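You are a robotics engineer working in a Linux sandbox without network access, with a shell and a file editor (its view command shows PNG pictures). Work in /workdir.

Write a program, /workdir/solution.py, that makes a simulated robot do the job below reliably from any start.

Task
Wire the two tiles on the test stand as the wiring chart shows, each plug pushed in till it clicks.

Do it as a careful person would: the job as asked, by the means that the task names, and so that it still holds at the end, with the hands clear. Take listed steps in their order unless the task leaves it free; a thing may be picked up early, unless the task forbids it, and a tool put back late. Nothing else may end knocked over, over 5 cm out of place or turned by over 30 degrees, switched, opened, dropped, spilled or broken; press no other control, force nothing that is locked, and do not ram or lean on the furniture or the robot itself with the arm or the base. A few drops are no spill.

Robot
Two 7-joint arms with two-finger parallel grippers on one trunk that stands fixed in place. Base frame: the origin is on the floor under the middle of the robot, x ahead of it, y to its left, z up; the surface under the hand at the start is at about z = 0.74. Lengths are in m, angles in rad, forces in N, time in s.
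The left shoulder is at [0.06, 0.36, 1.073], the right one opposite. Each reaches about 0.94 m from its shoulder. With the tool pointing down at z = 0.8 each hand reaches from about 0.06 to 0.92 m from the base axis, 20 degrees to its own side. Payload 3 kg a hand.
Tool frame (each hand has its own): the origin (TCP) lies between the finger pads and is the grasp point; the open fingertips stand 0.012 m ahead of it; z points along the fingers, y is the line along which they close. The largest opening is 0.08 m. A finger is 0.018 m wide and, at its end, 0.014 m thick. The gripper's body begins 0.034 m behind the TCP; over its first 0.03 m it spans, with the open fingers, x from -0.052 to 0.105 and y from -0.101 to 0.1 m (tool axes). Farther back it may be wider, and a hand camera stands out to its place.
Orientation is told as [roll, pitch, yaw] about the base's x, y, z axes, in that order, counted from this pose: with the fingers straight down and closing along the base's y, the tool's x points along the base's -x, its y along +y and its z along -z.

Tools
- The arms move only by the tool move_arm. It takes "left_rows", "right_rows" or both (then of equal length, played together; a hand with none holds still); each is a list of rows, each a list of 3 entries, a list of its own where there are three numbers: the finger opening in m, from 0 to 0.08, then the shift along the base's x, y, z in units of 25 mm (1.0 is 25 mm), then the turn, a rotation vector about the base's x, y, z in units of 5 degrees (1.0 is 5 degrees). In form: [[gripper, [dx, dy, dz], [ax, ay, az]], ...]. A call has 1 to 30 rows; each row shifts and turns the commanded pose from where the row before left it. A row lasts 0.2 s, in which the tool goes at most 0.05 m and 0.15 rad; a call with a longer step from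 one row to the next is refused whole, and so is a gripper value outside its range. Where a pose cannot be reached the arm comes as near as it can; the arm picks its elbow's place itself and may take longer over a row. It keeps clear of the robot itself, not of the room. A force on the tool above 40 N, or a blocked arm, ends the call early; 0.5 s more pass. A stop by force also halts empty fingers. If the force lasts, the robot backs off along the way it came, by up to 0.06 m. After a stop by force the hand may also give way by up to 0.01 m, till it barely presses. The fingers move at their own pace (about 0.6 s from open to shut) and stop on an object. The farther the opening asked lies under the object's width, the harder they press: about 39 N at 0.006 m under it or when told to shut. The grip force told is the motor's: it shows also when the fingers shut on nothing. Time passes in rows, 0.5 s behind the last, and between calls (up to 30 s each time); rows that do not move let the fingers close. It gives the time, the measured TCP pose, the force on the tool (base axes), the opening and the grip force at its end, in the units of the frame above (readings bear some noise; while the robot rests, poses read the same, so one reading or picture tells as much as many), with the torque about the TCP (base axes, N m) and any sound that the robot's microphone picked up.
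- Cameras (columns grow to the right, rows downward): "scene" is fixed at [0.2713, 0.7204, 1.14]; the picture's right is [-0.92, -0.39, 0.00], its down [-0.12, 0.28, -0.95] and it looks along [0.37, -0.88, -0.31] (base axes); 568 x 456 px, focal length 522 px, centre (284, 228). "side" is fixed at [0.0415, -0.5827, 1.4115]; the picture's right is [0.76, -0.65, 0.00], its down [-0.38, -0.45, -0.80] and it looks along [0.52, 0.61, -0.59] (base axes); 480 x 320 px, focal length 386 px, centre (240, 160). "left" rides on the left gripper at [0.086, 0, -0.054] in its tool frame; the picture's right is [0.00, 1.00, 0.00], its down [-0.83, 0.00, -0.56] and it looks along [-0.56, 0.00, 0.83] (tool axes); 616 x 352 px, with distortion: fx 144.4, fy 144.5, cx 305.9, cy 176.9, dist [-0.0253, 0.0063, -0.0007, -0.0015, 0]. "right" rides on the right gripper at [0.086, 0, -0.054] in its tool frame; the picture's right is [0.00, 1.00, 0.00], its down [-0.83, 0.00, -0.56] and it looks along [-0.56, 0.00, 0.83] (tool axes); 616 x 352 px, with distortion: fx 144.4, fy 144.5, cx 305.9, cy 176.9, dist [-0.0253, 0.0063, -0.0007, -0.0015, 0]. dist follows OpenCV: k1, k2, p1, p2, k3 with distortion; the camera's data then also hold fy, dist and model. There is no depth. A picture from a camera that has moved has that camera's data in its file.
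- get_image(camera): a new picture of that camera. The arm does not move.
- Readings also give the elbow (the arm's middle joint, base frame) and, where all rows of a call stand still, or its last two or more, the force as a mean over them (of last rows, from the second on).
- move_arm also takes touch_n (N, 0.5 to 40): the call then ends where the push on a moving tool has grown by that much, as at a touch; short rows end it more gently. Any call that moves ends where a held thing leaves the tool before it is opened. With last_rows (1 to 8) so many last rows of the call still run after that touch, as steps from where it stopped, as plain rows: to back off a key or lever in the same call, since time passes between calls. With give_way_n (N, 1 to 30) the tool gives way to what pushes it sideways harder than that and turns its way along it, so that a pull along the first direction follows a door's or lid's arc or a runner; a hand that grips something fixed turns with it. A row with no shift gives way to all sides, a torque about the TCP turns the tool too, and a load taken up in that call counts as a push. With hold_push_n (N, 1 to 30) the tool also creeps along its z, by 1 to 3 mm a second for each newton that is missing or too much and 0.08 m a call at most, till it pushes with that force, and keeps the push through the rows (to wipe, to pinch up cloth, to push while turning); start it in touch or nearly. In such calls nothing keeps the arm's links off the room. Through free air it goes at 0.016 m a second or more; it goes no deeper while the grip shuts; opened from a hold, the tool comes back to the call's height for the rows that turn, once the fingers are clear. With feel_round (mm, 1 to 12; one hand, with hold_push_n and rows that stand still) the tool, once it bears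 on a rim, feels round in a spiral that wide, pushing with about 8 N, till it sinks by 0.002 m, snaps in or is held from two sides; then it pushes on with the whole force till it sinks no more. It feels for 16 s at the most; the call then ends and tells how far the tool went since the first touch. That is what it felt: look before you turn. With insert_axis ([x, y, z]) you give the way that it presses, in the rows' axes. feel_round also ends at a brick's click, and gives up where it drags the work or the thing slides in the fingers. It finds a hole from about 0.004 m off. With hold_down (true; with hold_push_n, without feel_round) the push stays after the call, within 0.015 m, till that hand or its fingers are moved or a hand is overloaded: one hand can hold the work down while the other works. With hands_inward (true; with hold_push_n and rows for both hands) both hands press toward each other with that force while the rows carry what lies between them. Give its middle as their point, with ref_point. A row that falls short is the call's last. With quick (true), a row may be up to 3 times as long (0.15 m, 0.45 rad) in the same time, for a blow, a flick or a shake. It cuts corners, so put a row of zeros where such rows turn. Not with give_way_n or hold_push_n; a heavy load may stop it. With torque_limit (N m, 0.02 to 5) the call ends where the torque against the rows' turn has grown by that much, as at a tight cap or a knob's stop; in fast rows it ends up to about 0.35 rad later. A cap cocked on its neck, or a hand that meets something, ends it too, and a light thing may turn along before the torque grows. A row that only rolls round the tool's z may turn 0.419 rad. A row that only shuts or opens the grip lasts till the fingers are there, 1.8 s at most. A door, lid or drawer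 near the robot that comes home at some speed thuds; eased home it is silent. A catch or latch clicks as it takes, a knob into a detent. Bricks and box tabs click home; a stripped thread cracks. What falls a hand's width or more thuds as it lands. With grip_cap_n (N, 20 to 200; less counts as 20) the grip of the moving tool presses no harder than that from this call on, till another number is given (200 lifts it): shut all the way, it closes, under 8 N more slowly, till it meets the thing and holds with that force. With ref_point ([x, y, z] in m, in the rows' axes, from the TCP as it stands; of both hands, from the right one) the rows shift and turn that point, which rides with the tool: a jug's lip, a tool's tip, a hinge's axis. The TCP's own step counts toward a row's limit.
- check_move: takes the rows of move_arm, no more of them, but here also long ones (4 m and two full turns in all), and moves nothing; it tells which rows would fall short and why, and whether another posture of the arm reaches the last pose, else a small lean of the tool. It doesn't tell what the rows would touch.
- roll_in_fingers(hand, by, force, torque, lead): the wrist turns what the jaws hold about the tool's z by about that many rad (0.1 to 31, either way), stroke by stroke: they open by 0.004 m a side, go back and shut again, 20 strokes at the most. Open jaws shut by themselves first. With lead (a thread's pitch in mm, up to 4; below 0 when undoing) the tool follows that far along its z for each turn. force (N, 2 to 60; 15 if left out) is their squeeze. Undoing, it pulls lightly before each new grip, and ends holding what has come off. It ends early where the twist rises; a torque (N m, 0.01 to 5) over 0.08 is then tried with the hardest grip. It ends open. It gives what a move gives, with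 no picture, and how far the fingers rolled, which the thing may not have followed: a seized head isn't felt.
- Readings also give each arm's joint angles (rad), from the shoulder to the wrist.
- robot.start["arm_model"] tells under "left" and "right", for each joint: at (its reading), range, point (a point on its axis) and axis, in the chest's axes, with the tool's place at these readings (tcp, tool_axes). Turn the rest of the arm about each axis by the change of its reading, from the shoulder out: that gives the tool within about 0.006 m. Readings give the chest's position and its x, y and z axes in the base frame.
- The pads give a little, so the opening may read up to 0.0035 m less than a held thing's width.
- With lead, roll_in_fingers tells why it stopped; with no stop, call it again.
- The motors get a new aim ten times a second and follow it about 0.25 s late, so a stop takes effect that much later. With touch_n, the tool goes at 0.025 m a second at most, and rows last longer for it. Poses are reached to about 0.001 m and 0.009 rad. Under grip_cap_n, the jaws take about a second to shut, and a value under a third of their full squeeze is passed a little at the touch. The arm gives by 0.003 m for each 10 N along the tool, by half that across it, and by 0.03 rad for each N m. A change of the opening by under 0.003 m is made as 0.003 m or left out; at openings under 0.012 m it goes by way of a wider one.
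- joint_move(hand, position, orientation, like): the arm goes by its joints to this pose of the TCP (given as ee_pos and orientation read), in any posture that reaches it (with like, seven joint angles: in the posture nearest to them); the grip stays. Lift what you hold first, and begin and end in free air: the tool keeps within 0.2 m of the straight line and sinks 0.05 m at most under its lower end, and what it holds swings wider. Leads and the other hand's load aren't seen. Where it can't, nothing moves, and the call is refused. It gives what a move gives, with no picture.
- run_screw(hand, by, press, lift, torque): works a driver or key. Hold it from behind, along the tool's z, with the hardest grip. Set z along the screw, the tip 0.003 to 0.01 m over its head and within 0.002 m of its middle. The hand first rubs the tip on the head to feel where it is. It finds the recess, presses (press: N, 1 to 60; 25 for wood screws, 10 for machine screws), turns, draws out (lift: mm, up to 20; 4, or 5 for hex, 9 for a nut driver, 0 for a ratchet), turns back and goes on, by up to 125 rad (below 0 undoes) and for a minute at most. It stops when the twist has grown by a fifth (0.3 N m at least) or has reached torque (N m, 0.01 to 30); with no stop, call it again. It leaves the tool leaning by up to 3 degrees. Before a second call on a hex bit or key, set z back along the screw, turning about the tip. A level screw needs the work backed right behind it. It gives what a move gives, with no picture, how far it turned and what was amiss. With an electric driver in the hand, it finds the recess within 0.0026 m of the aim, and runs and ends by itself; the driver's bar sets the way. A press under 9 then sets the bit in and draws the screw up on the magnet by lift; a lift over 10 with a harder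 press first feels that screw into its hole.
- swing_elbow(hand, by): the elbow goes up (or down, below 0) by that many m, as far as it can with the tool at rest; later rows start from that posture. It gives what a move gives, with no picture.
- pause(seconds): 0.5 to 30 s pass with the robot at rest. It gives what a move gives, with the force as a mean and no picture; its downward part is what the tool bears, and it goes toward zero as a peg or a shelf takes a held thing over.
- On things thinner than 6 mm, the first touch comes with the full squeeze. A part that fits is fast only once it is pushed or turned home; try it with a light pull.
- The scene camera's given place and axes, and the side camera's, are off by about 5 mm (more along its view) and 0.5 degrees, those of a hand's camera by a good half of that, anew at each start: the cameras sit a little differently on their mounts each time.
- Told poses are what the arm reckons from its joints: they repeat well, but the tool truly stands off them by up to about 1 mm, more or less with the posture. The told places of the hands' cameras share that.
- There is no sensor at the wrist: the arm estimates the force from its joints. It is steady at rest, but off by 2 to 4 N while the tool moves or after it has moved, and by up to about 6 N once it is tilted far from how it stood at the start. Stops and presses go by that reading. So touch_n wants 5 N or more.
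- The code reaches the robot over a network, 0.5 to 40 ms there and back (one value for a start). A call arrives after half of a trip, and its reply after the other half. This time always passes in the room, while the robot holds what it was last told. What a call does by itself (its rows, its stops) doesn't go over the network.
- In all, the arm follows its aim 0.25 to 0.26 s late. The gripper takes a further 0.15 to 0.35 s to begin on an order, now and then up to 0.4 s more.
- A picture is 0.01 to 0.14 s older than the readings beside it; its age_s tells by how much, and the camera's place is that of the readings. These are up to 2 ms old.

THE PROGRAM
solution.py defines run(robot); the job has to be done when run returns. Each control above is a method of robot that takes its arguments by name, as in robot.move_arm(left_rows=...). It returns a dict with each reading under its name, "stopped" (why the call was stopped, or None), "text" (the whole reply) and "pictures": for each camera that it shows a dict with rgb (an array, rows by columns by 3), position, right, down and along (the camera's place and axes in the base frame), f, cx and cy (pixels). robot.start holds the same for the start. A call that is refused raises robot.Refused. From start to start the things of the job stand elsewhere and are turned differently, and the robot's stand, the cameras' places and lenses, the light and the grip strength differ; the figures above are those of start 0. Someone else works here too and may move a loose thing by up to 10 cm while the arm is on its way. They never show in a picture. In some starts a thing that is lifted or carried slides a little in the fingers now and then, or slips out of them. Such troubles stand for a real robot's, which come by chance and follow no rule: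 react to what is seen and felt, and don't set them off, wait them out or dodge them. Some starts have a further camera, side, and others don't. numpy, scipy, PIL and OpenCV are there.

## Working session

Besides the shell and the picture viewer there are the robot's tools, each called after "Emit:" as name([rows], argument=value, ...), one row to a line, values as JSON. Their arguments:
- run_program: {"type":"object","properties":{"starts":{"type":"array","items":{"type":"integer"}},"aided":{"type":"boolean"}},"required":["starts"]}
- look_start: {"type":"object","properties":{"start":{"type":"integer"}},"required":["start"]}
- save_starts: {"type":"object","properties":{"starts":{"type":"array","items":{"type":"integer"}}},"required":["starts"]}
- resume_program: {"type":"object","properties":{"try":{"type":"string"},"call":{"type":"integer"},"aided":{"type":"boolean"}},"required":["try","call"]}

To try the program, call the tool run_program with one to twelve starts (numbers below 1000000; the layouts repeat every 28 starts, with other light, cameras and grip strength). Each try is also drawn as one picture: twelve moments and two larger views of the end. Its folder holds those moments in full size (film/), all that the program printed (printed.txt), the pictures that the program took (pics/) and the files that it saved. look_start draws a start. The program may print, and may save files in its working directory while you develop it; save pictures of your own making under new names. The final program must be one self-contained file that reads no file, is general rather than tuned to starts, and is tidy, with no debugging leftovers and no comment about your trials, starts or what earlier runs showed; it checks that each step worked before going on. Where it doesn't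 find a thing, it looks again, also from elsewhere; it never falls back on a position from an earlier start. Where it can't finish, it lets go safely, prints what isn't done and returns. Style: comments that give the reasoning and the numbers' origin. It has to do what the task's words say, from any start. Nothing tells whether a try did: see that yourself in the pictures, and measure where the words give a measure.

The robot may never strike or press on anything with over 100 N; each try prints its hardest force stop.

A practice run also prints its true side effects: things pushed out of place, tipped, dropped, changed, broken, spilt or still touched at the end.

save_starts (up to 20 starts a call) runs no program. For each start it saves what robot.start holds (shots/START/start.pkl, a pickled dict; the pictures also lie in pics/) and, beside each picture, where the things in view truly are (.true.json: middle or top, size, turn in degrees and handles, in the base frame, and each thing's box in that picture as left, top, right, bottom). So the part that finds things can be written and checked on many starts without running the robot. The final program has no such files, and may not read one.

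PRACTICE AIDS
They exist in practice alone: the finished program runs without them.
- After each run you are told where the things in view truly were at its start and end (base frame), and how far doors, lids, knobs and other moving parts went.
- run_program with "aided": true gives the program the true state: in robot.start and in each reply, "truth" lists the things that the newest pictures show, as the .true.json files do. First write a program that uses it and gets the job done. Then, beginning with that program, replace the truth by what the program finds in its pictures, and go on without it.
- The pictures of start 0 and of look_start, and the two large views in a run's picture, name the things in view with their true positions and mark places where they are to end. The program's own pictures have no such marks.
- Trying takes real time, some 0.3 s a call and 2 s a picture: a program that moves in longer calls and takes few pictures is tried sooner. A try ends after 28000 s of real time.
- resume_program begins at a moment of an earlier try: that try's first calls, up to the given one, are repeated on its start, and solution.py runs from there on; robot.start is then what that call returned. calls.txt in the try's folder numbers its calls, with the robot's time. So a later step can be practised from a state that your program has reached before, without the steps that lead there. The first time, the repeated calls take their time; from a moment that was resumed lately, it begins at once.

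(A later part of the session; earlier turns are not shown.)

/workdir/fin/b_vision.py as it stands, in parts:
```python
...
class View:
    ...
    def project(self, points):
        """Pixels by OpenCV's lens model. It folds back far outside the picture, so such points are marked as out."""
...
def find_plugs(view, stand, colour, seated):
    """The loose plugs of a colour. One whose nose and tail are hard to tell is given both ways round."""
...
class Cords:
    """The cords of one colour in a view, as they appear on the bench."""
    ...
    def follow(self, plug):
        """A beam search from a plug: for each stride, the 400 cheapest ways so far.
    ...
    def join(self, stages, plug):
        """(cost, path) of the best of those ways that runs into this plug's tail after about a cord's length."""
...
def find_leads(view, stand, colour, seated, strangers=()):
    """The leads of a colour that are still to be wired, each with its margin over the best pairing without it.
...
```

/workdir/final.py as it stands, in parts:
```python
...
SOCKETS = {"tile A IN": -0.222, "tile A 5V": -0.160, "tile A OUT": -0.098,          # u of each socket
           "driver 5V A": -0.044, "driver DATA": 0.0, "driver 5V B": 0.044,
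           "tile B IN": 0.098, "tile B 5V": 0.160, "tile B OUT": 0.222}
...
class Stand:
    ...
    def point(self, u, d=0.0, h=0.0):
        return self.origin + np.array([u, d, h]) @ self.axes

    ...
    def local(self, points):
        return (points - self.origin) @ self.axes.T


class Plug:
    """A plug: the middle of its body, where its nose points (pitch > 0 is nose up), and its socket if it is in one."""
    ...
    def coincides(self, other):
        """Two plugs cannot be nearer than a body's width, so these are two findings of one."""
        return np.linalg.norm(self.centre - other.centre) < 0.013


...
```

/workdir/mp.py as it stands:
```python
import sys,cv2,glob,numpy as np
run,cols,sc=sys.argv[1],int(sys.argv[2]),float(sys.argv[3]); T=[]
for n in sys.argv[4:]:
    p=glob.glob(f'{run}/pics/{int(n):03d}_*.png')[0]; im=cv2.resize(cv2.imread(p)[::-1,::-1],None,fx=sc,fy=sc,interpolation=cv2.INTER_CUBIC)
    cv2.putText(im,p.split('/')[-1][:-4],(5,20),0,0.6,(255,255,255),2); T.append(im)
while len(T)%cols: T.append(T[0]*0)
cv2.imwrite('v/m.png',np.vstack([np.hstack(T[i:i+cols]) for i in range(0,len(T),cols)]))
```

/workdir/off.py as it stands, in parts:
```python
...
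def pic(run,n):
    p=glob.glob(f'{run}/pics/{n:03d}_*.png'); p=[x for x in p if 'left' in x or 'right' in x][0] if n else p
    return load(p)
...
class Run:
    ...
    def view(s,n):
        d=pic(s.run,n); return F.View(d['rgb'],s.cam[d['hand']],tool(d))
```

Emit:
run_program(starts=[188,189,190,191,192,193,194,195])

```text
start 188: the program ran to its end; ended at 551 s after 370 calls; force stops 1, the hardest at 40 N; side effects: none; picture: runs/036_start188/film.png
truly, at the start (base frame, m): power lead middle [0.418, 0.228, 0.743]; power plug middle [0.523, 0.24, 0.747], turned -110.0 degrees; power plug middle [0.49, 0.15, 0.747], turned -110.0 degrees; data lead middle [0.505, 0.078, 0.743]; data plug middle [0.612, 0.088, 0.747], turned -111.0 degrees; data plug middle [0.577, -0.002, 0.747], turned -111.0 degrees; data lead middle [0.524, -0.193, 0.743]; data plug middle [0.599, -0.115, 0.747], turned -70.0 degrees; data plug middle [0.631, -0.205, 0.747], turned -70.0 degrees; power lead middle [0.549, -0.317, 0.743]; power plug middle [0.648, -0.278, 0.747], turned -95.0 degrees; power plug middle [0.639, -0.374, 0.747], turned -95.0 degrees; thumb nut middle [0.59, 0.418, 0.747], turned -90.0 degrees; thumb nut middle [0.52, 0.418, 0.747], turned -90.0 degrees; tile test stand middle [0.745, -0.033, 0.801], turned -92.0 degrees; buzzer middle [0.59, 0.48, 0.753], turned -90.0 degrees
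truly, at the end (base frame, m): power lead middle [0.613, 0.064, 0.79]; power plug middle [0.689, 0.013, 0.802], turned -93.0 degrees; power plug middle [0.692, 0.128, 0.802], turned -89.0 degrees; data lead middle [0.614, 0.082, 0.786]; data plug middle [0.696, 0.19, 0.802], turned -90.0 degrees; data plug middle [0.69, -0.03, 0.802], turned -93.0 degrees; data lead middle [0.618, -0.026, 0.777]; data plug middle [0.687, -0.128, 0.802], turned -93.0 degrees; data plug middle [0.693, 0.067, 0.802], turned -91.0 degrees; power lead middle [0.609, -0.12, 0.786]; power plug middle [0.683, -0.19, 0.802], turned -93.0 degrees; power plug middle [0.687, -0.075, 0.802], turned -91.0 degrees; thumb nut middle [0.52, 0.418, 0.747], turned -90.0 degrees; controller card middle [0.518, 0.48, 0.747], turned -90.0 degrees; buzzer middle [0.59, 0.48, 0.753], turned -90.0 degrees; thumb nut middle [0.59, 0.418, 0.747], turned -90.0 degrees
All four leads clicked home.

start 189: the program ran to its end; ended at 616 s after 396 calls; force stops 0; side effects: none; picture: runs/036_start189/film.png
truly, at the start (base frame, m): power lead middle [0.479, 0.217, 0.743]; power plug middle [0.562, 0.283, 0.747], turned -78.0 degrees; power plug middle [0.582, 0.19, 0.747], turned -78.0 degrees; data lead middle [0.45, -0.03, 0.743]; data plug middle [0.541, 0.028, 0.747], turned -84.0 degrees; data plug middle [0.55, -0.067, 0.747], turned -84.0 degrees; data lead middle [0.462, -0.095, 0.744]; data plug middle [0.545, -0.026, 0.747], turned -77.0 degrees; data plug middle [0.567, -0.119, 0.747], turned -76.0 degrees; power lead middle [0.42, -0.278, 0.743]; power plug middle [0.47, -0.184, 0.747], turned -55.0 degrees; power plug middle [0.525, -0.263, 0.747], turned -55.0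 degrees; thumb nut middle [0.47, 0.468, 0.747], turned -90.0 degrees; thumb nut middle [0.54, 0.468, 0.747], turned -90.0 degrees; tile test stand middle [0.704, 0.029, 0.801], turned -93.0 degrees; buzzer middle [0.54, 0.53, 0.753], turned -90.0 degrees
truly, at the end (base frame, m): power lead middle [0.575, 0.134, 0.787]; power plug middle [0.65, 0.076, 0.802], turned -95.0 degrees; power plug middle [0.656, 0.191, 0.802], turned -91.0 degrees; data lead middle [0.587, 0.144, 0.784]; data plug middle [0.649, 0.033, 0.802], turned -96.0 degrees; data plug middle [0.662, 0.253, 0.802], turned -92.0 degrees; data lead middle [0.567, 0.035, 0.78]; data plug middle [0.654, 0.129, 0.802], turned -92.0 degrees; data plug middle [0.644, -0.066, 0.802], turned -94.0 degrees; power lead middle [0.564, -0.055, 0.787]; power plug middle [0.637, -0.127, 0.802], turned -95.0 degrees; power plug middle [0.644, -0.012, 0.802], turned -93.0 degrees; thumb nut middle [0.47, 0.468, 0.747], turned -90.0 degrees; thumb nut middle [0.54, 0.468, 0.747], turned -90.0 degrees; controller card middle [0.468, 0.53, 0.747], turned -90.0 degrees; buzzer middle [0.54, 0.53, 0.753], turned -90.0 degrees
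All four leads clicked home.

start 190: the program ran to its end; ended at 620 s after 418 calls; force stops 0; side effects: none; picture: runs/036_start190/film.png
truly, at the start (base frame, m): power lead middle [0.584, 0.25, 0.743]; power plug middle [0.638, 0.341, 0.747], turned -58.0 degrees; power plug middle [0.69, 0.26, 0.747], turned -58.0 degrees; data lead middle [0.571, 0.065, 0.743]; data plug middle [0.647, 0.141, 0.747], turned -71.0 degrees; data plug middle [0.678, 0.051, 0.747], turned -71.0 degrees; data lead middle [0.606, -0.082, 0.743]; data plug middle [0.699, -0.048, 0.747], turned -87.0 degrees; data plug middle [0.704, -0.144, 0.747], turned -87.0 degrees; power lead middle [0.468, -0.116, 0.743]; power plug middle [0.562, -0.065, 0.747], turned -88.0 degrees; power plug middle [0.564, -0.161, 0.747], turned -88.0 degrees; thumb nut middle [0.57, 0.468, 0.747], turned -90.0 degrees; thumb nut middle [0.64, 0.468, 0.747], turned -90.0 degrees
truly, at the end (base frame, m): power lead middle [0.659, 0.074, 0.789]; power plug middle [0.739, 0.019, 0.802], turned -92.0 degrees; power plug middle [0.737, 0.134, 0.801], turned -87.0 degrees; data lead middle [0.664, 0.086, 0.78]; data plug middle [0.74, 0.196, 0.802], turned -88.0 degrees; data plug middle [0.741, -0.025, 0.802], turned -92.0 degrees; data lead middle [0.659, -0.019, 0.781]; data plug middle [0.741, 0.072, 0.802], turned -88.0 degrees; data plug middle [0.742, -0.123, 0.802], turned -90.0 degrees; power lead middle [0.649, -0.129, 0.785]; power plug middle [0.74, -0.069, 0.802], turned -90.0 degrees; power plug middle [0.74, -0.185, 0.802], turned -90.0 degrees; thumb nut middle [0.57, 0.468, 0.747], turned -90.0 degrees; controller card middle [0.568, 0.53, 0.747], turned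 -90.0 degrees; thumb nut middle [0.64, 0.468, 0.747], turned -90.0 degrees; buzzer middle [0.64, 0.53, 0.753], turned -90.0 degrees
All four leads clicked home.

start 191: the program ran to its end; ended at 525 s after 374 calls; force stops 0; side effects: none; picture: runs/036_start191/film.png
truly, at the start (base frame, m): power lead middle [0.524, 0.274, 0.743]; power plug middle [0.63, 0.271, 0.747], turned -119.0 degrees; power plug middle [0.584, 0.186, 0.747], turned -118.0 degrees; data lead middle [0.555, 0.071, 0.743]; data plug middle [0.639, 0.139, 0.747], turned -77.0 degrees; data plug middle [0.66, 0.045, 0.747], turned -77.0 degrees; data lead middle [0.547, -0.115, 0.743]; data plug middle [0.62, -0.036, 0.747], turned -69.0 degrees; data plug middle [0.654, -0.126, 0.747], turned -69.0 degrees; power lead middle [0.608, -0.335, 0.743]; power plug middle [0.667, -0.247, 0.747], turned -61.0 degrees; power plug middle [0.714, -0.33, 0.747], turned -61.0 degrees; thumb nut middle [0.57, 0.468, 0.747], turned -90.0 degrees; thumb nut middle [0.64, 0.468, 0.747], turned -90.0 degrees; buzzer middle [0.64, 0.53, 0.753], turned -90.0 degrees; controller card middle [0.568, 0.53, 0.747], turned -90.0 degrees
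truly, at the end (base frame, m): power lead middle [0.631, 0.087, 0.789]; power plug middle [0.713, 0.037, 0.802], turned -88.0 degrees; power plug middle [0.705, 0.151, 0.802], turned -83.0 degrees; data lead middle [0.632, 0.097, 0.783]; data plug middle [0.703, 0.213, 0.802], turned -85.0 degrees; data plug middle [0.717, -0.007, 0.802], turned -88.0 degrees; data lead middle [0.633, -0.012, 0.785]; data plug middle [0.711, 0.09, 0.802], turned -85.0 degrees; data plug middle [0.724, -0.105, 0.802], turned -87.0 degrees; power lead middle [0.644, -0.102, 0.79]; power plug middle [0.726, -0.167, 0.802], turned -88.0 degrees; power plug middle [0.718, -0.052, 0.802], turned -87.0 degrees; thumb nut middle [0.57, 0.468, 0.747], turned -90.0 degrees; controller card middle [0.568, 0.53, 0.747], turned -90.0 degrees; thumb nut middle [0.64, 0.468, 0.747], turned -90.0 degrees; buzzer middle [0.64, 0.53, 0.753], turned -90.0 degrees
All four leads clicked home.

start 192: the program ran to its end; ended at 593 s after 399 calls; force stops 0; side effects: none; picture: runs/036_start192/film.png
truly, at the start (base frame, m): power lead middle [0.559, 0.133, 0.743]; power plug middle [0.65, 0.189, 0.747], turned -85.0 degrees; power plug middle [0.657, 0.093, 0.747], turned -85.0 degrees; data lead middle [0.591, -0.017, 0.743]; data plug middle [0.686, 0.034, 0.747], turned -88.0 degrees; data plug middle [0.689, -0.062, 0.747], turned -88.0 degrees; data lead middle [0.549, -0.184, 0.743]; data plug middle [0.623, -0.106, 0.747], turned -70.0 degrees; data plug middle [0.656, -0.196, 0.747], turned -70.0 degrees; power lead middle [0.479, -0.227, 0.744]; power plug middle [0.582, -0.185, 0.747], turned -88.0 degrees; power plug middle [0.566, -0.281, 0.747],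 turned -91.0 degrees; thumb nut middle [0.57, 0.368, 0.747], turned -90.0 degrees; tile test stand middle [0.789, -0.097, 0.801], turned -91.0 degrees; thumb nut middle [0.64, 0.368, 0.747], turned -90.0 degrees; buzzer middle [0.64, 0.43, 0.753], turned -90.0 degrees
truly, at the end (base frame, m): power lead middle [0.657, 0.005, 0.787]; power plug middle [0.734, -0.051, 0.802], turned -93.0 degrees; power plug middle [0.736, 0.063, 0.802], turned -89.0 degrees; data lead middle [0.66, 0.017, 0.782]; data plug middle [0.74, 0.126, 0.802], turned -89.0 degrees; data plug middle [0.734, -0.095, 0.802], turned -93.0 degrees; data lead middle [0.65, -0.093, 0.782]; data plug middle [0.737, 0.002, 0.802], turned -90.0 degrees; data plug middle [0.731, -0.193, 0.802], turned -94.0 degrees; power lead middle [0.637, -0.197, 0.786]; power plug middle [0.73, -0.139, 0.802], turned -91.0 degrees; power plug middle [0.727, -0.256, 0.802], turned -92.0 degrees; sign surround middle [0.48, 0.535, 0.752], turned -90.0 degrees; controller card middle [0.568, 0.43, 0.747], turned -90.0 degrees; thumb nut middle [0.57, 0.368, 0.747], turned -90.0 degrees; red dot matrix block middle [0.568, 0.495, 0.747], turned -80.0 degrees
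All four leads clicked home.

start 193: the program ran to its end; ended at 579 s after 393 calls; force stops 0; side effects: none; picture: runs/036_start193/film.png
truly, at the start (base frame, m): power lead middle [0.563, 0.242, 0.743]; power plug middle [0.669, 0.241, 0.747], turned -118.0 degrees; power plug middle [0.624, 0.156, 0.747], turned -118.0 degrees; data lead middle [0.584, 0.048, 0.743]; data plug middle [0.675, 0.105, 0.747], turned -84.0 degrees; data plug middle [0.684, 0.01, 0.747], turned -84.0 degrees; data lead middle [0.579, -0.111, 0.743]; data plug middle [0.683, -0.081, 0.747], turned -100.0 degrees; data plug middle [0.666, -0.175, 0.747], turned -100.0 degrees; power lead middle [0.596, -0.192, 0.744]; power plug middle [0.677, -0.123, 0.747], turned -76.0 degrees; power plug middle [0.7, -0.216, 0.747], turned -76.0 degrees; thumb nut middle [0.62, 0.418, 0.747], turned -90.0 degrees; thumb nut middle [0.69, 0.418, 0.747], turned -90.0 degrees; controller card middle [0.618, 0.48, 0.747], turned -90.0 degrees
truly, at the end (base frame, m): power lead middle [0.685, 0.061, 0.787]; power plug middle [0.767, 0.012, 0.802], turned -88.0 degrees; power plug middle [0.758, 0.126, 0.802], turned -83.0 degrees; data lead middle [0.686, 0.073, 0.783]; data plug middle [0.755, 0.188, 0.802], turned -84.0 degrees; data plug middle [0.771, -0.032, 0.802], turned -88.0 degrees; data lead middle [0.688, -0.04, 0.783]; data plug middle [0.764, 0.064, 0.802], turned -84.0 degrees; data plug middle [0.78, -0.13, 0.802], turned -87.0 degrees; power lead middle [0.686, -0.141, 0.784]; power plug middle [0.773, -0.077, 0.802], turned -85.0 degrees; power plug middle [0.782, -0.192, 0.802], turned -85.0 degrees; thumb nut middle [0.62, 0.418, 0.747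], turned -90.0 degrees; controller card middle [0.618, 0.48, 0.747], turned -90.0 degrees; sign surround middle [0.53, 0.585, 0.752], turned -90.0 degrees; red dot matrix block middle [0.618, 0.545, 0.747], turned -80.0 degrees
All four leads clicked home.

start 194: the program ran to its end; ended at 589 s after 397 calls; force stops 1, the hardest at 40 N; side effects: none; picture: runs/036_start194/film.png
truly, at the start (base frame, m): power lead middle [0.508, 0.141, 0.743]; power plug middle [0.598, 0.203, 0.747], turned -81.0 degrees; power plug middle [0.605, 0.107, 0.747], turned -81.0 degrees; data lead middle [0.542, 0.13, 0.744]; data plug middle [0.645, 0.162, 0.747], turned -99.0 degrees; data plug middle [0.63, 0.067, 0.747], turned -98.0 degrees; data lead middle [0.553, -0.054, 0.743]; data plug middle [0.636, 0.015, 0.747], turned -77.0 degrees; data plug middle [0.658, -0.078, 0.747], turned -77.0 degrees; power lead middle [0.514, -0.168, 0.743]; power plug middle [0.569, -0.077, 0.747], turned -57.0 degrees; power plug middle [0.62, -0.157, 0.747], turned -58.0 degrees; tile test stand middle [0.796, 0.067, 0.801], turned -95.0 degrees; thumb nut middle [0.64, 0.468, 0.747], turned -90.0 degrees; thumb nut middle [0.57, 0.468, 0.747], turned -90.0 degrees
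truly, at the end (base frame, m): power lead middle [0.657, 0.181, 0.786]; power plug middle [0.755, 0.231, 0.802], turned -95.0 degrees; power plug middle [0.744, 0.116, 0.802], turned -96.0 degrees; data lead middle [0.673, 0.189, 0.785]; data plug middle [0.762, 0.292, 0.802], turned -93.0 degrees; data plug middle [0.742, 0.073, 0.802], turned -98.0 degrees; data lead middle [0.673, 0.08, 0.776]; data plug middle [0.733, -0.025, 0.802], turned -96.0 degrees; data plug middle [0.75, 0.169, 0.802], turned -94.0 degrees; power lead middle [0.639, -0.023, 0.783]; power plug middle [0.736, 0.028, 0.802], turned -95.0 degrees; power plug middle [0.724, -0.087, 0.802], turned -95.0 degrees; thumb nut middle [0.57, 0.468, 0.747], turned -90.0 degrees; controller card middle [0.568, 0.53, 0.747], turned -90.0 degrees; thumb nut middle [0.64, 0.468, 0.747], turned -90.0 degrees; buzzer middle [0.64, 0.53, 0.753], turned -90.0 degrees
All four leads clicked home.

start 195: the program ran to its end; ended at 690 s after 449 calls; force stops 0; side effects: none; picture: runs/036_start195/film.png
truly, at the start (base frame, m): power lead middle [0.458, 0.155, 0.743]; power plug middle [0.547, 0.213, 0.747], turned -83.0 degrees; power plug middle [0.558, 0.118, 0.747], turned -83.0 degrees; data lead middle [0.548, 0.092, 0.743]; data plug middle [0.636, 0.117, 0.747], turned -93.0 degrees; data plug middle [0.631, 0.021, 0.747], turned -93.0 degrees; data lead middle [0.562, -0.082, 0.743]; data plug middle [0.662, -0.043, 0.747], turned -95.0 degrees; data plug middle [0.654, -0.139, 0.747], turned -95.0 degrees; power lead middle [0.554, -0.304, 0.743]; power plug middle [0.609, -0.213, 0.747], turned -58.0 degrees; power plug middle [0.66, -0.295, 0.747], turned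 -58.0 degrees; thumb nut middle [0.57, 0.468, 0.747], turned -90.0 degrees; thumb nut middle [0.64, 0.468, 0.747], turned -90.0 degrees; controller card middle [0.568, 0.53, 0.747], turned -90.0 degrees; buzzer middle [0.64, 0.53, 0.753], turned -90.0 degrees
truly, at the end (base frame, m): power lead middle [0.644, 0.167, 0.783]; power plug middle [0.734, 0.229, 0.802], turned -90.0 degrees; power plug middle [0.735, 0.113, 0.802], turned -91.0 degrees; data lead middle [0.664, 0.183, 0.782]; data plug middle [0.736, 0.29, 0.802], turned -87.0 degrees; data plug middle [0.737, 0.07, 0.802], turned -92.0 degrees; data lead middle [0.667, 0.073, 0.775]; data plug middle [0.737, -0.029, 0.802], turned -91.0 degrees; data plug middle [0.737, 0.166, 0.802], turned -89.0 degrees; power lead middle [0.659, -0.019, 0.79]; power plug middle [0.735, -0.091, 0.802], turned -92.0 degrees; power plug middle [0.734, 0.025, 0.803], turned -90.0 degrees; thumb nut middle [0.57, 0.468, 0.747], turned -90.0 degrees; controller card middle [0.568, 0.53, 0.747], turned -90.0 degrees; thumb nut middle [0.64, 0.468, 0.747], turned -90.0 degrees; buzzer middle [0.64, 0.53, 0.753], turned -90.0 degrees
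All four leads clicked home.
```

View /workdir/runs/035_start184/film.png

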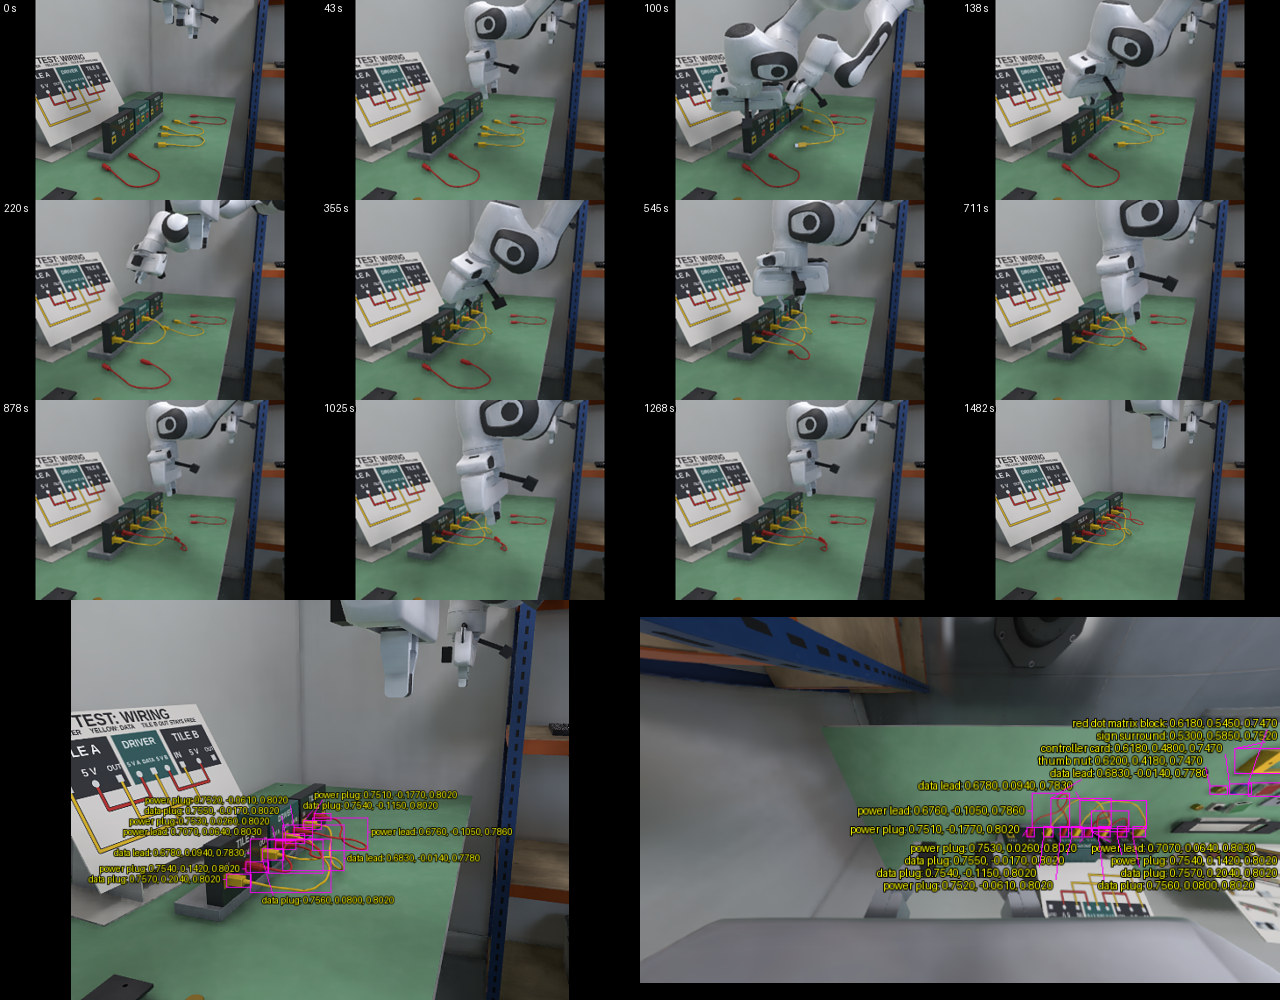

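```bash
cd /workdir && ls runs/035_start184/pics/*.png | sed 's/.*\///;s/.png//' | tr '\n' ' '; echo; sed -n 205,330p runs/035_start184/calls.txt | cut -c1-150 | head -n 20; cat off.py
```

```text
000_left 000_right 000_scene 000_side 004_left 009_left 012_left 016_left 019_left 022_left 026_left 033_right 037_right 040_right 044_right 047_right 050_right 057_left 060_left 064_left 069_right 074_left 079_right 084_right 088_right 094_right 129_left 134_left 137_left 148_left 153_left 156_left 163_left 194_right 198_right 202_right 208_right 238_right 244_left 247_left 253_left 282_left 287_left 290_left 296_left 324_left 329_left 337_left 341_left 350_left 360_left 370_left 380_left 384_left 391_left 396_left 403_left 407_left 416_left 419_left 422_left 425_left 428_left 433_right 437_left 440_left 443_left 446_left 449_left 454_right 459_left 466_left 469_left 472_left 476_left 479_left 483_right 487_left 490_left 493_left 496_left 500_left 504_right 509_left 516_left 519_left 523_left 526_left 529_left 533_right 538_left 547_left 550_left 553_left 556_left 559_left 563_right 567_left 570_left 574_left 577_left 580_left 584_right 588_left 592_right 596_left 599_left 602_left 606_left 609_left 613_right 617_left 620_left 623_left 626_left 629_left 634_right 638_right 644_left 647_left 650_left 653_left 656_left 660_right 665_left 668_left 671_left 674_left 677_left 681_right 685_left 688_left 691_left 694_left 698_left 702_right 706_left 709_left 712_left 715_left 718_left 722_right 726_right 733_left 736_left 739_left 742_left 745_left 749_right 753_left 756_left 759_left 762_left 765_left 769_right 774_left 777_left 780_left 783_left 786_left 790_right 794_left 797_left 800_left 803_left 806_left 810_right 815_left 818_left 821_left 824_left 827_left 831_right 836_left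 839_left 848_left 851_left 854_left 858_left 862_left 865_left 870_left 889_left 916_right 920_right 923_right 928_right 955_right 959_right 962_right 967_right 993_left 997_right 
205 288.6 s joint_move
206 292.1 s joint_move
207 293.6 s move_arm
208 294.3 s move_arm
209 294.4 s get_image
210 298.0 s move_arm
211 298.7 s move_arm
212 298.8 s get_image
213 301.5 s move_arm
214 302.6 s move_arm
215 317.0 s move_arm
216 317.7 s move_arm
217 317.8 s get_image
218 318.7 s move_arm
219 321.0 s joint_move
220 322.1 s move_arm
221 322.9 s move_arm
222 324.2 s move_arm
223 325.6 s move_arm
224 326.9 s move_arm
import json,glob,cv2,numpy as np,final as F
np.set_printoptions(precision=3,suppress=True,linewidth=200)
def pic(run,n):
    p=glob.glob(f'{run}/pics/{n:03d}_*.png'); p=[x for x in p if 'left' in x or 'right' in x][0] if n else p
    return load(p)
def load(p):
    d=json.load(open(p[:-3]+'json')); d['rgb']=cv2.imread(p)[...,::-1].copy(); d['hand']=p[:-4].split('_')[-1]; return d
A=np.array([[0,1,0],[-0.83,0,-0.56],[-0.56,0,0.83]]); A=F.Rotation.from_matrix(A).as_matrix(); P=np.array([0.086,0,-0.054])
def tool(d):
    axes=F.Rotation.from_matrix([d['right'],d['down'],d['along']]).as_matrix(); R=axes.T@A
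    return np.array(d['position'])-R@P,R
class Run:
    def __init__(s,run):
        s.run=run; s.cam={}; s.stand={}
        for h in('left','right'):
            d=load(f'{run}/pics/000_{h}.png'); s.cam[h]=F.Camera(d,tool(d))
        s.ns=sorted({int(p.split('/')[-1].split('_')[0]) for p in glob.glob(run+'/pics/*.png')}-{0})
        _,st=F.search_stand(s.view(s.ns[0]))
        for h in('left','right'):
            V=[s.view(n) for n in s.ns[1:13] if pic(run,n)['hand']==h]; t=st
            for k in range(3):
                t,m=F.fit_stand(t,[x for v in (V if k else V[:2]) for x in F.sight_sockets(v,t,F.SOCKETS)],0.02,s.cam[h] if k else None)
            s.stand[h]=t
    def view(s,n):
        d=pic(s.run,n); return F.View(d['rgb'],s.cam[d['hand']],tool(d))
```

```bash
cd /workdir && python mp.py runs/035_start184 2 1.0 324 337 341 350 360 370 380 384 && cp v/m.png v/m1.png && python mp.py runs/035_start184 2 1.0 391 396 403 407 416 459 466 509 && cp v/m.png v/m2.png && python mp.py runs/035_start184 2 1.0 538 547 550 553 638 836 848 865 && cp v/m.png v/m3.png
```

```text
(no output)
```

View /workdir/v/m1.png

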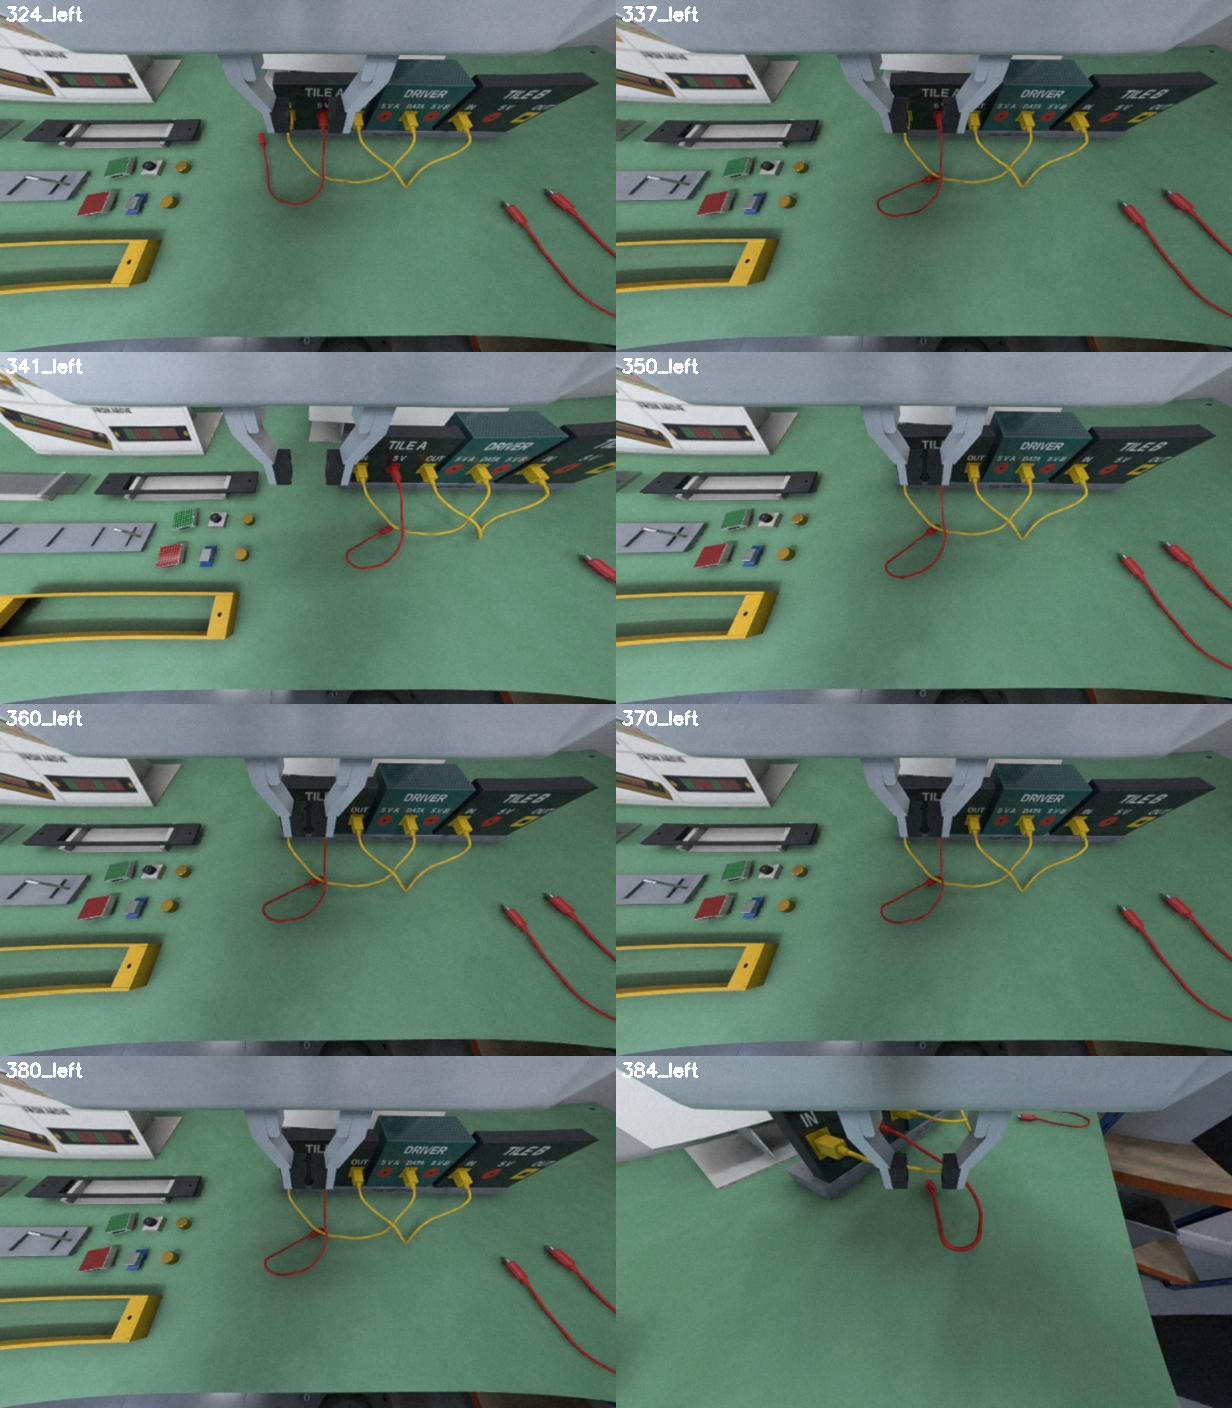

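View /workdir/v/m2.png

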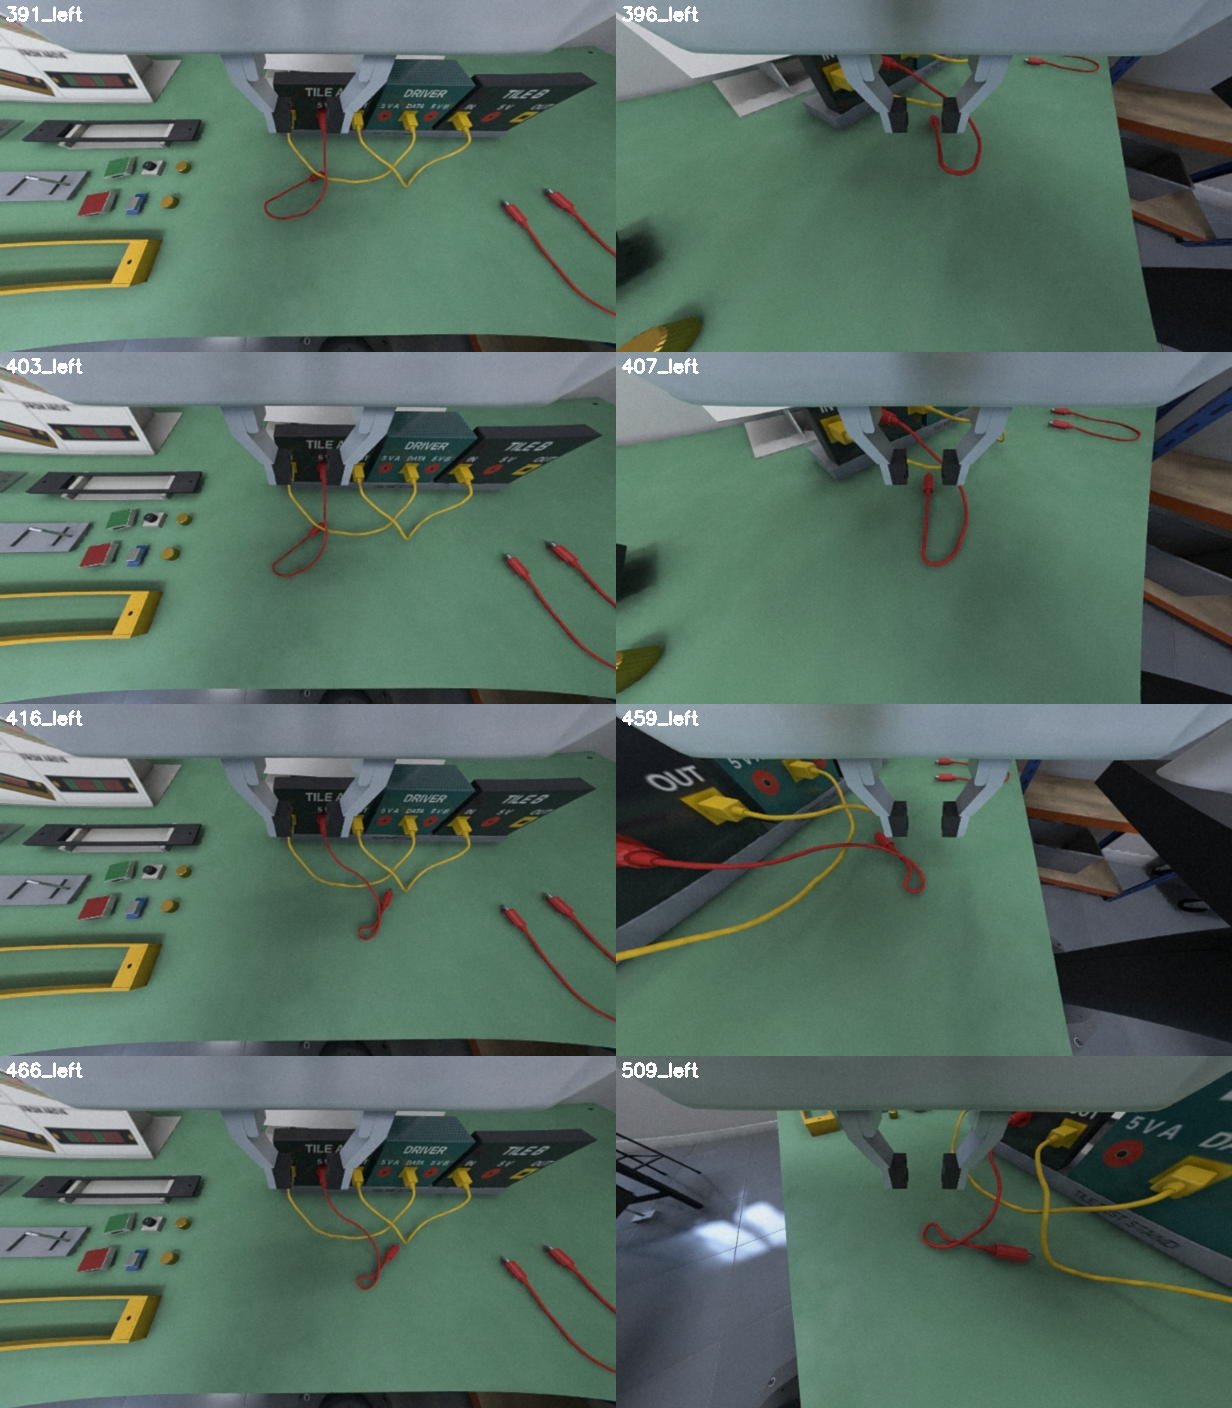

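View /workdir/v/m3.png

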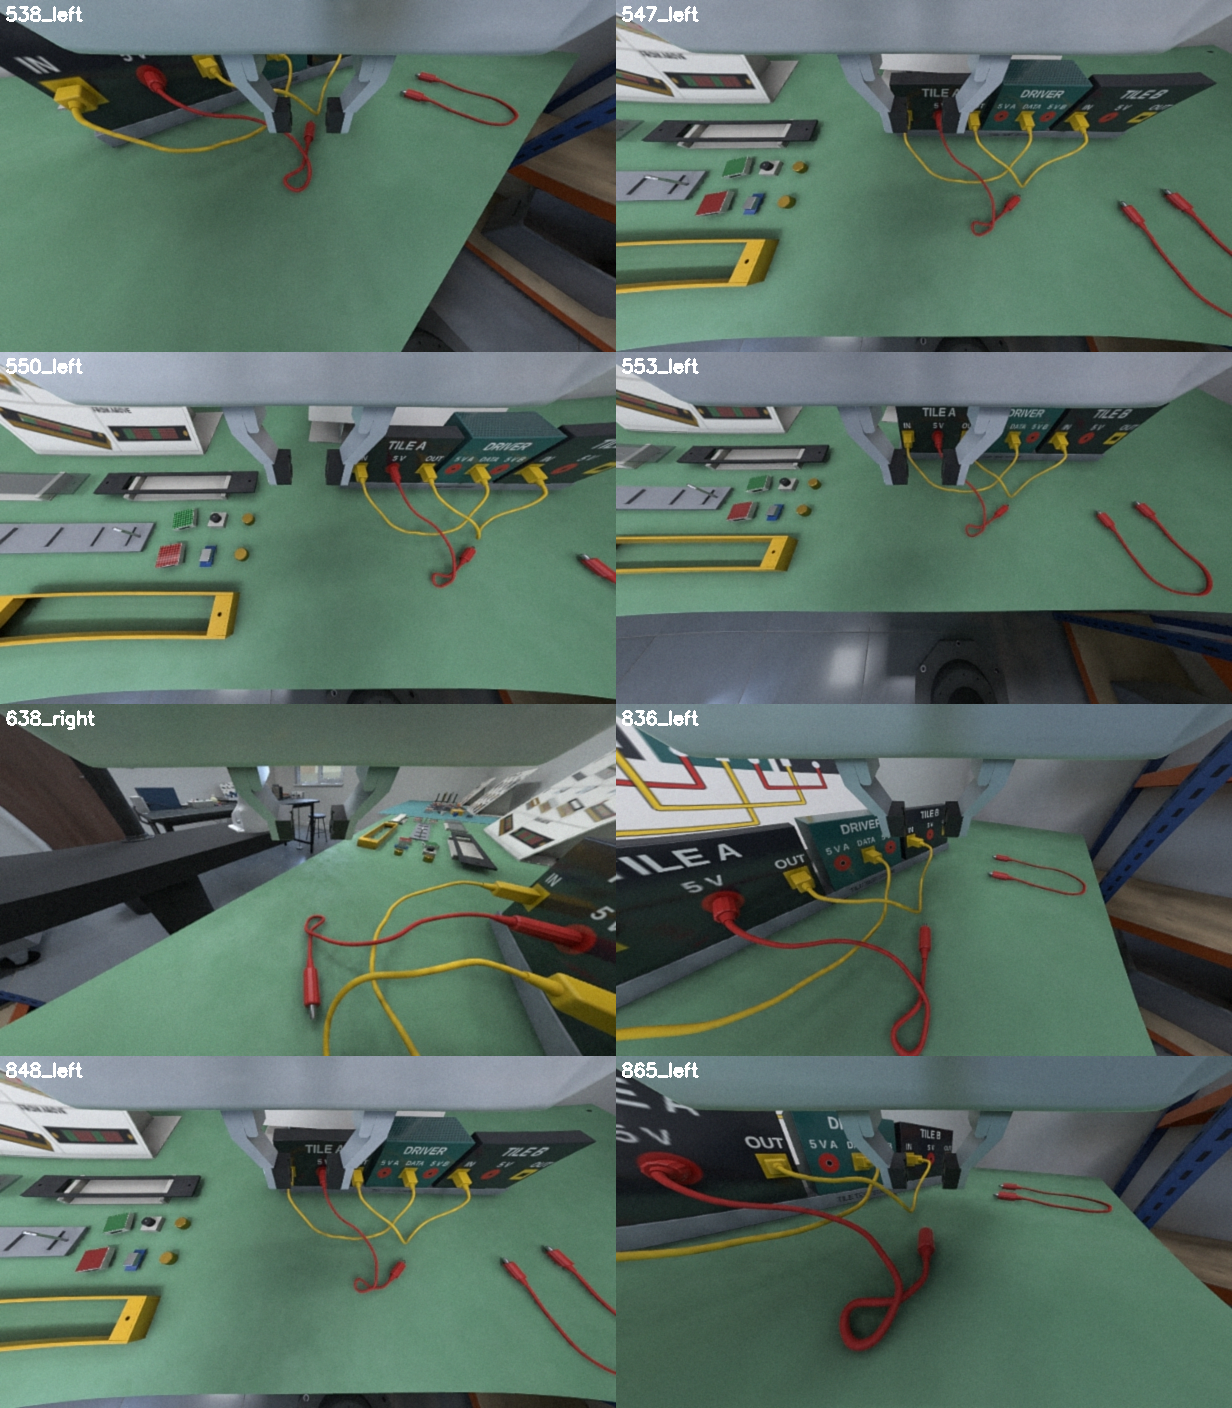

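```bash
cd /workdir && cat > e8.py <<'EOF'
import sys,numpy as np,cv2,final as F
from off import *
R=Run('runs/035_start184'); seated={'tile A IN','driver DATA','tile A OUT','tile B IN','tile A 5V'}
T=[]
for n in map(int,sys.argv[1:]):
    v=R.view(n); st=R.stand['left']; C=F.Cords(v,'red'); loose=F.find_plugs(v,st,'red',seated)
    fx=F.Plug('red',st.point(F.SOCKETS['tile A 5V'],0.016),st.heading,socket='tile A 5V')
    im=cv2.resize(pic(R.run,n)['rgb'][...,::-1].copy(),None,fx=2,fy=2,interpolation=cv2.INTER_CUBIC)
    print('view',n)
    for p in loose:
        s=C.follow(p); c,path=C.join(s,fx)
        others=[round(C.join(s,q)[0]) for q in loose if not q.coincides(p)]
        print('  ',st.local(p.centre)[:2],round(np.degrees(p.heading)),round(p.likeness,2),'to socket',round(c,1),len(path)*F.STRIDE,others)
        if c<150: cv2.polylines(im,[(v.project(path)*2+0.5).astype(np.int32)],False,(255,0,0),1)
        cv2.circle(im,tuple((v.project(p.centre)*2).astype(int).tolist()),4,(255,255,255),1)
    for l in F.find_leads(v,st,'red',seated): print('   lead',st.local(l.ends[0].centre)[:2],l.ends[1].socket,round(l.cost),round(l.margin))
    T.append(im[::-1,::-1][200:520,520:940])
while len(T)%3: T.append(T[0]*0)
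cv2.imwrite('v/m.png',np.vstack([np.hstack(T[i:i+3]) for i in range(0,len(T),3)]))
EOF
OMP_NUM_THREADS=1 python e8.py 416 422 425 466 547 553 556 848 854
```

```text
view 416
   [-0.044  0.137] -36 1.06 to socket 157.5 0.185 [306]
   [-0.05   0.145] 139 0.98 to socket 105.1 0.19 [159]
   [0.176 0.17 ] 13 0.98 to socket 308.9 0.145 [258, 244]
view 422
   [-0.044  0.138] -35 1.09 to socket 181.4 0.15 [209, 314, 198]
   [-0.052  0.148] 139 1.07 to socket 118.4 0.17500000000000002 [198, 166, 211]
   [0.178 0.169] 11 0.96 to socket 235.1 0.35000000000000003 [179, 172, 185]
   [-0.07   0.178] 150 0.55 to socket 55.9 0.22 [168, 174, 154]
view 425
   [0.177 0.169] 14 1.06 to socket 247.1 0.34500000000000003 [176, 7, 184]
   [-0.042  0.135] -33 1.07 to socket 144.1 0.23 [301, 346, 184]
   [0.27  0.145] 14 1.0 to socket 208.4 0.34500000000000003 [8, 130, 137]
   [-0.065  0.166] -19 0.58 to socket 171.9 0.21 [340, 231, 387]
   lead [0.177 0.169] None 7 53
view 466
   [-0.034  0.139] -45 1.03 to socket 153.8 0.165 [304]
   [0.177 0.17 ] 13 0.98 to socket 312.7 0.135 [257]
view 547
   [-0.03  0.15] -51 1.0 to socket 149.4 0.21 [302]
   [0.177 0.17 ] 13 0.98 to socket 311.5 0.145 [252]
view 553
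   [-0.03   0.151] -51 1.08 to socket 170.2 0.18 [195, 190, 308]
   [-0.072  0.183] 128 0.59 to socket 101.5 0.225 [166, 149]
   [-0.072  0.182] -43 0.6 to socket 208.3 0.135 [268, 366]
   [0.177 0.168] 12 0.96 to socket 234.2 0.34500000000000003 [175, 176, 195]
view 556
   [0.176 0.169] 13 1.06 to socket 248.6 0.34500000000000003 [9, 177, 285]
   [0.269 0.146] 14 1.02 to socket 209.1 0.34500000000000003 [8, 130, 247]
   [-0.03   0.151] -50 1.07 to socket 150.7 0.23500000000000001 [307, 352, 197]
   [-0.183 -0.008] -166 0.56 to socket 137.3 0.05 [296, 313, 237]
   lead [0.269 0.146] None 8 52
view 848
   [-0.03   0.168] -46 0.98 to socket 65.5 0.29 [257]
   [0.177 0.17 ] 13 0.98 to socket 311.5 0.15 [248]
view 854
   [-0.03   0.168] -46 1.05 to socket 153.4 0.20500000000000002 [302]
   [0.177 0.169] 12 0.97 to socket 235.2 0.35000000000000003 [175]
```

View /workdir/v/m.png

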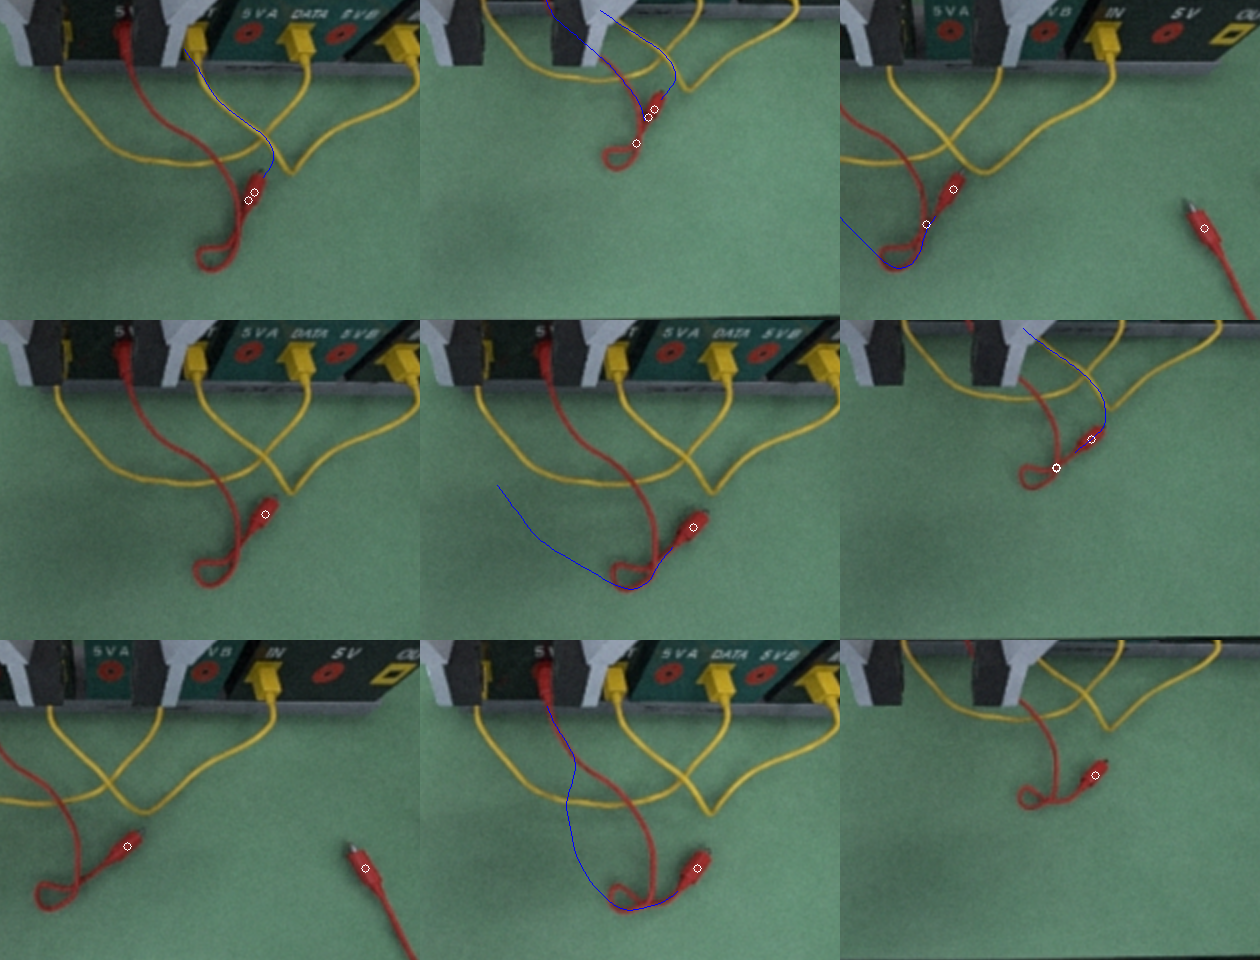

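```bash
cd /workdir && cat mk.sh; ls fin; ls runs/*/log.pkl | cut -d/ -f2 | cut -d_ -f1 | uniq -c | tr '\n' ' '; echo; cat spy.py; ls -t *.py | head -20; nproc
```

```text
cd /workdir && cat fin/a_base.py fin/b_vision.py fin/c_hand.py fin/d_plan.py fin/e_job.py > final.py && python3 -c "import final" && awk 'length>120{print FILENAME": "FNR": "length}' final.py
a_base.py
b_vision.py
c_hand.py
d_plan.py
e_job.py
      1 003       1 004       1 005       3 007       1 009       1 010       1 011       2 012       8 013       2 014       6 015       2 016      11 017      10 018       6 019       2 024       4 025       2 027       6 030       2 031       2 032       2 033 


import pickle, sys
LOG = []
class Spy:
    def __init__(s, r): s._r = r; s.start = r.start; s.Refused = r.Refused; LOG.append(('start', {}, r.start))
    def __getattr__(s, n):
        def f(**k):
            out = getattr(s._r, n)(**k); LOG.append((n, k, out))
            return out
        return f
def _wrap(name, brief):
    old = getattr(Job, name)
    def new(self, *a, **k):
        LOG.append(('tag', (name, *brief(self, *a, **k)), None)); out = old(self, *a, **k)
        if name in ('push_home', 'carry', 'rake', 'drag'): LOG.append(('tag', (name + '=', out), None))
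        return out
    setattr(Job, name, new)
_wrap('push_home', lambda s, hand, front, *a: (hand.name, hand.stand.origin, hand.stand.heading, front[0], a))
_wrap('connect', lambda s, hand, site, grip, socket, onward: (socket, np.degrees(grip[:2]).round()))
for _n in ('carry', 'rake', 'drag'): _wrap(_n, lambda s, site: (site.plug.colour, s.stand.local(site.plug.centre).round(3), round(np.degrees(site.plug.heading))))
_run = run
def run(robot):
    try: _run(Spy(robot))
    finally: pickle.dump(LOG, open('log.pkl', 'wb'))
e8.py
solution.py
inj2.py
e7.py
e6.py
e5.py
final.py
e4.py
e3.py
e2.py
e1.py
d6.py
d5.py
d4.py
inj.py
d3.py
spy.py
mc.py
d2.py
d1.py
2
```

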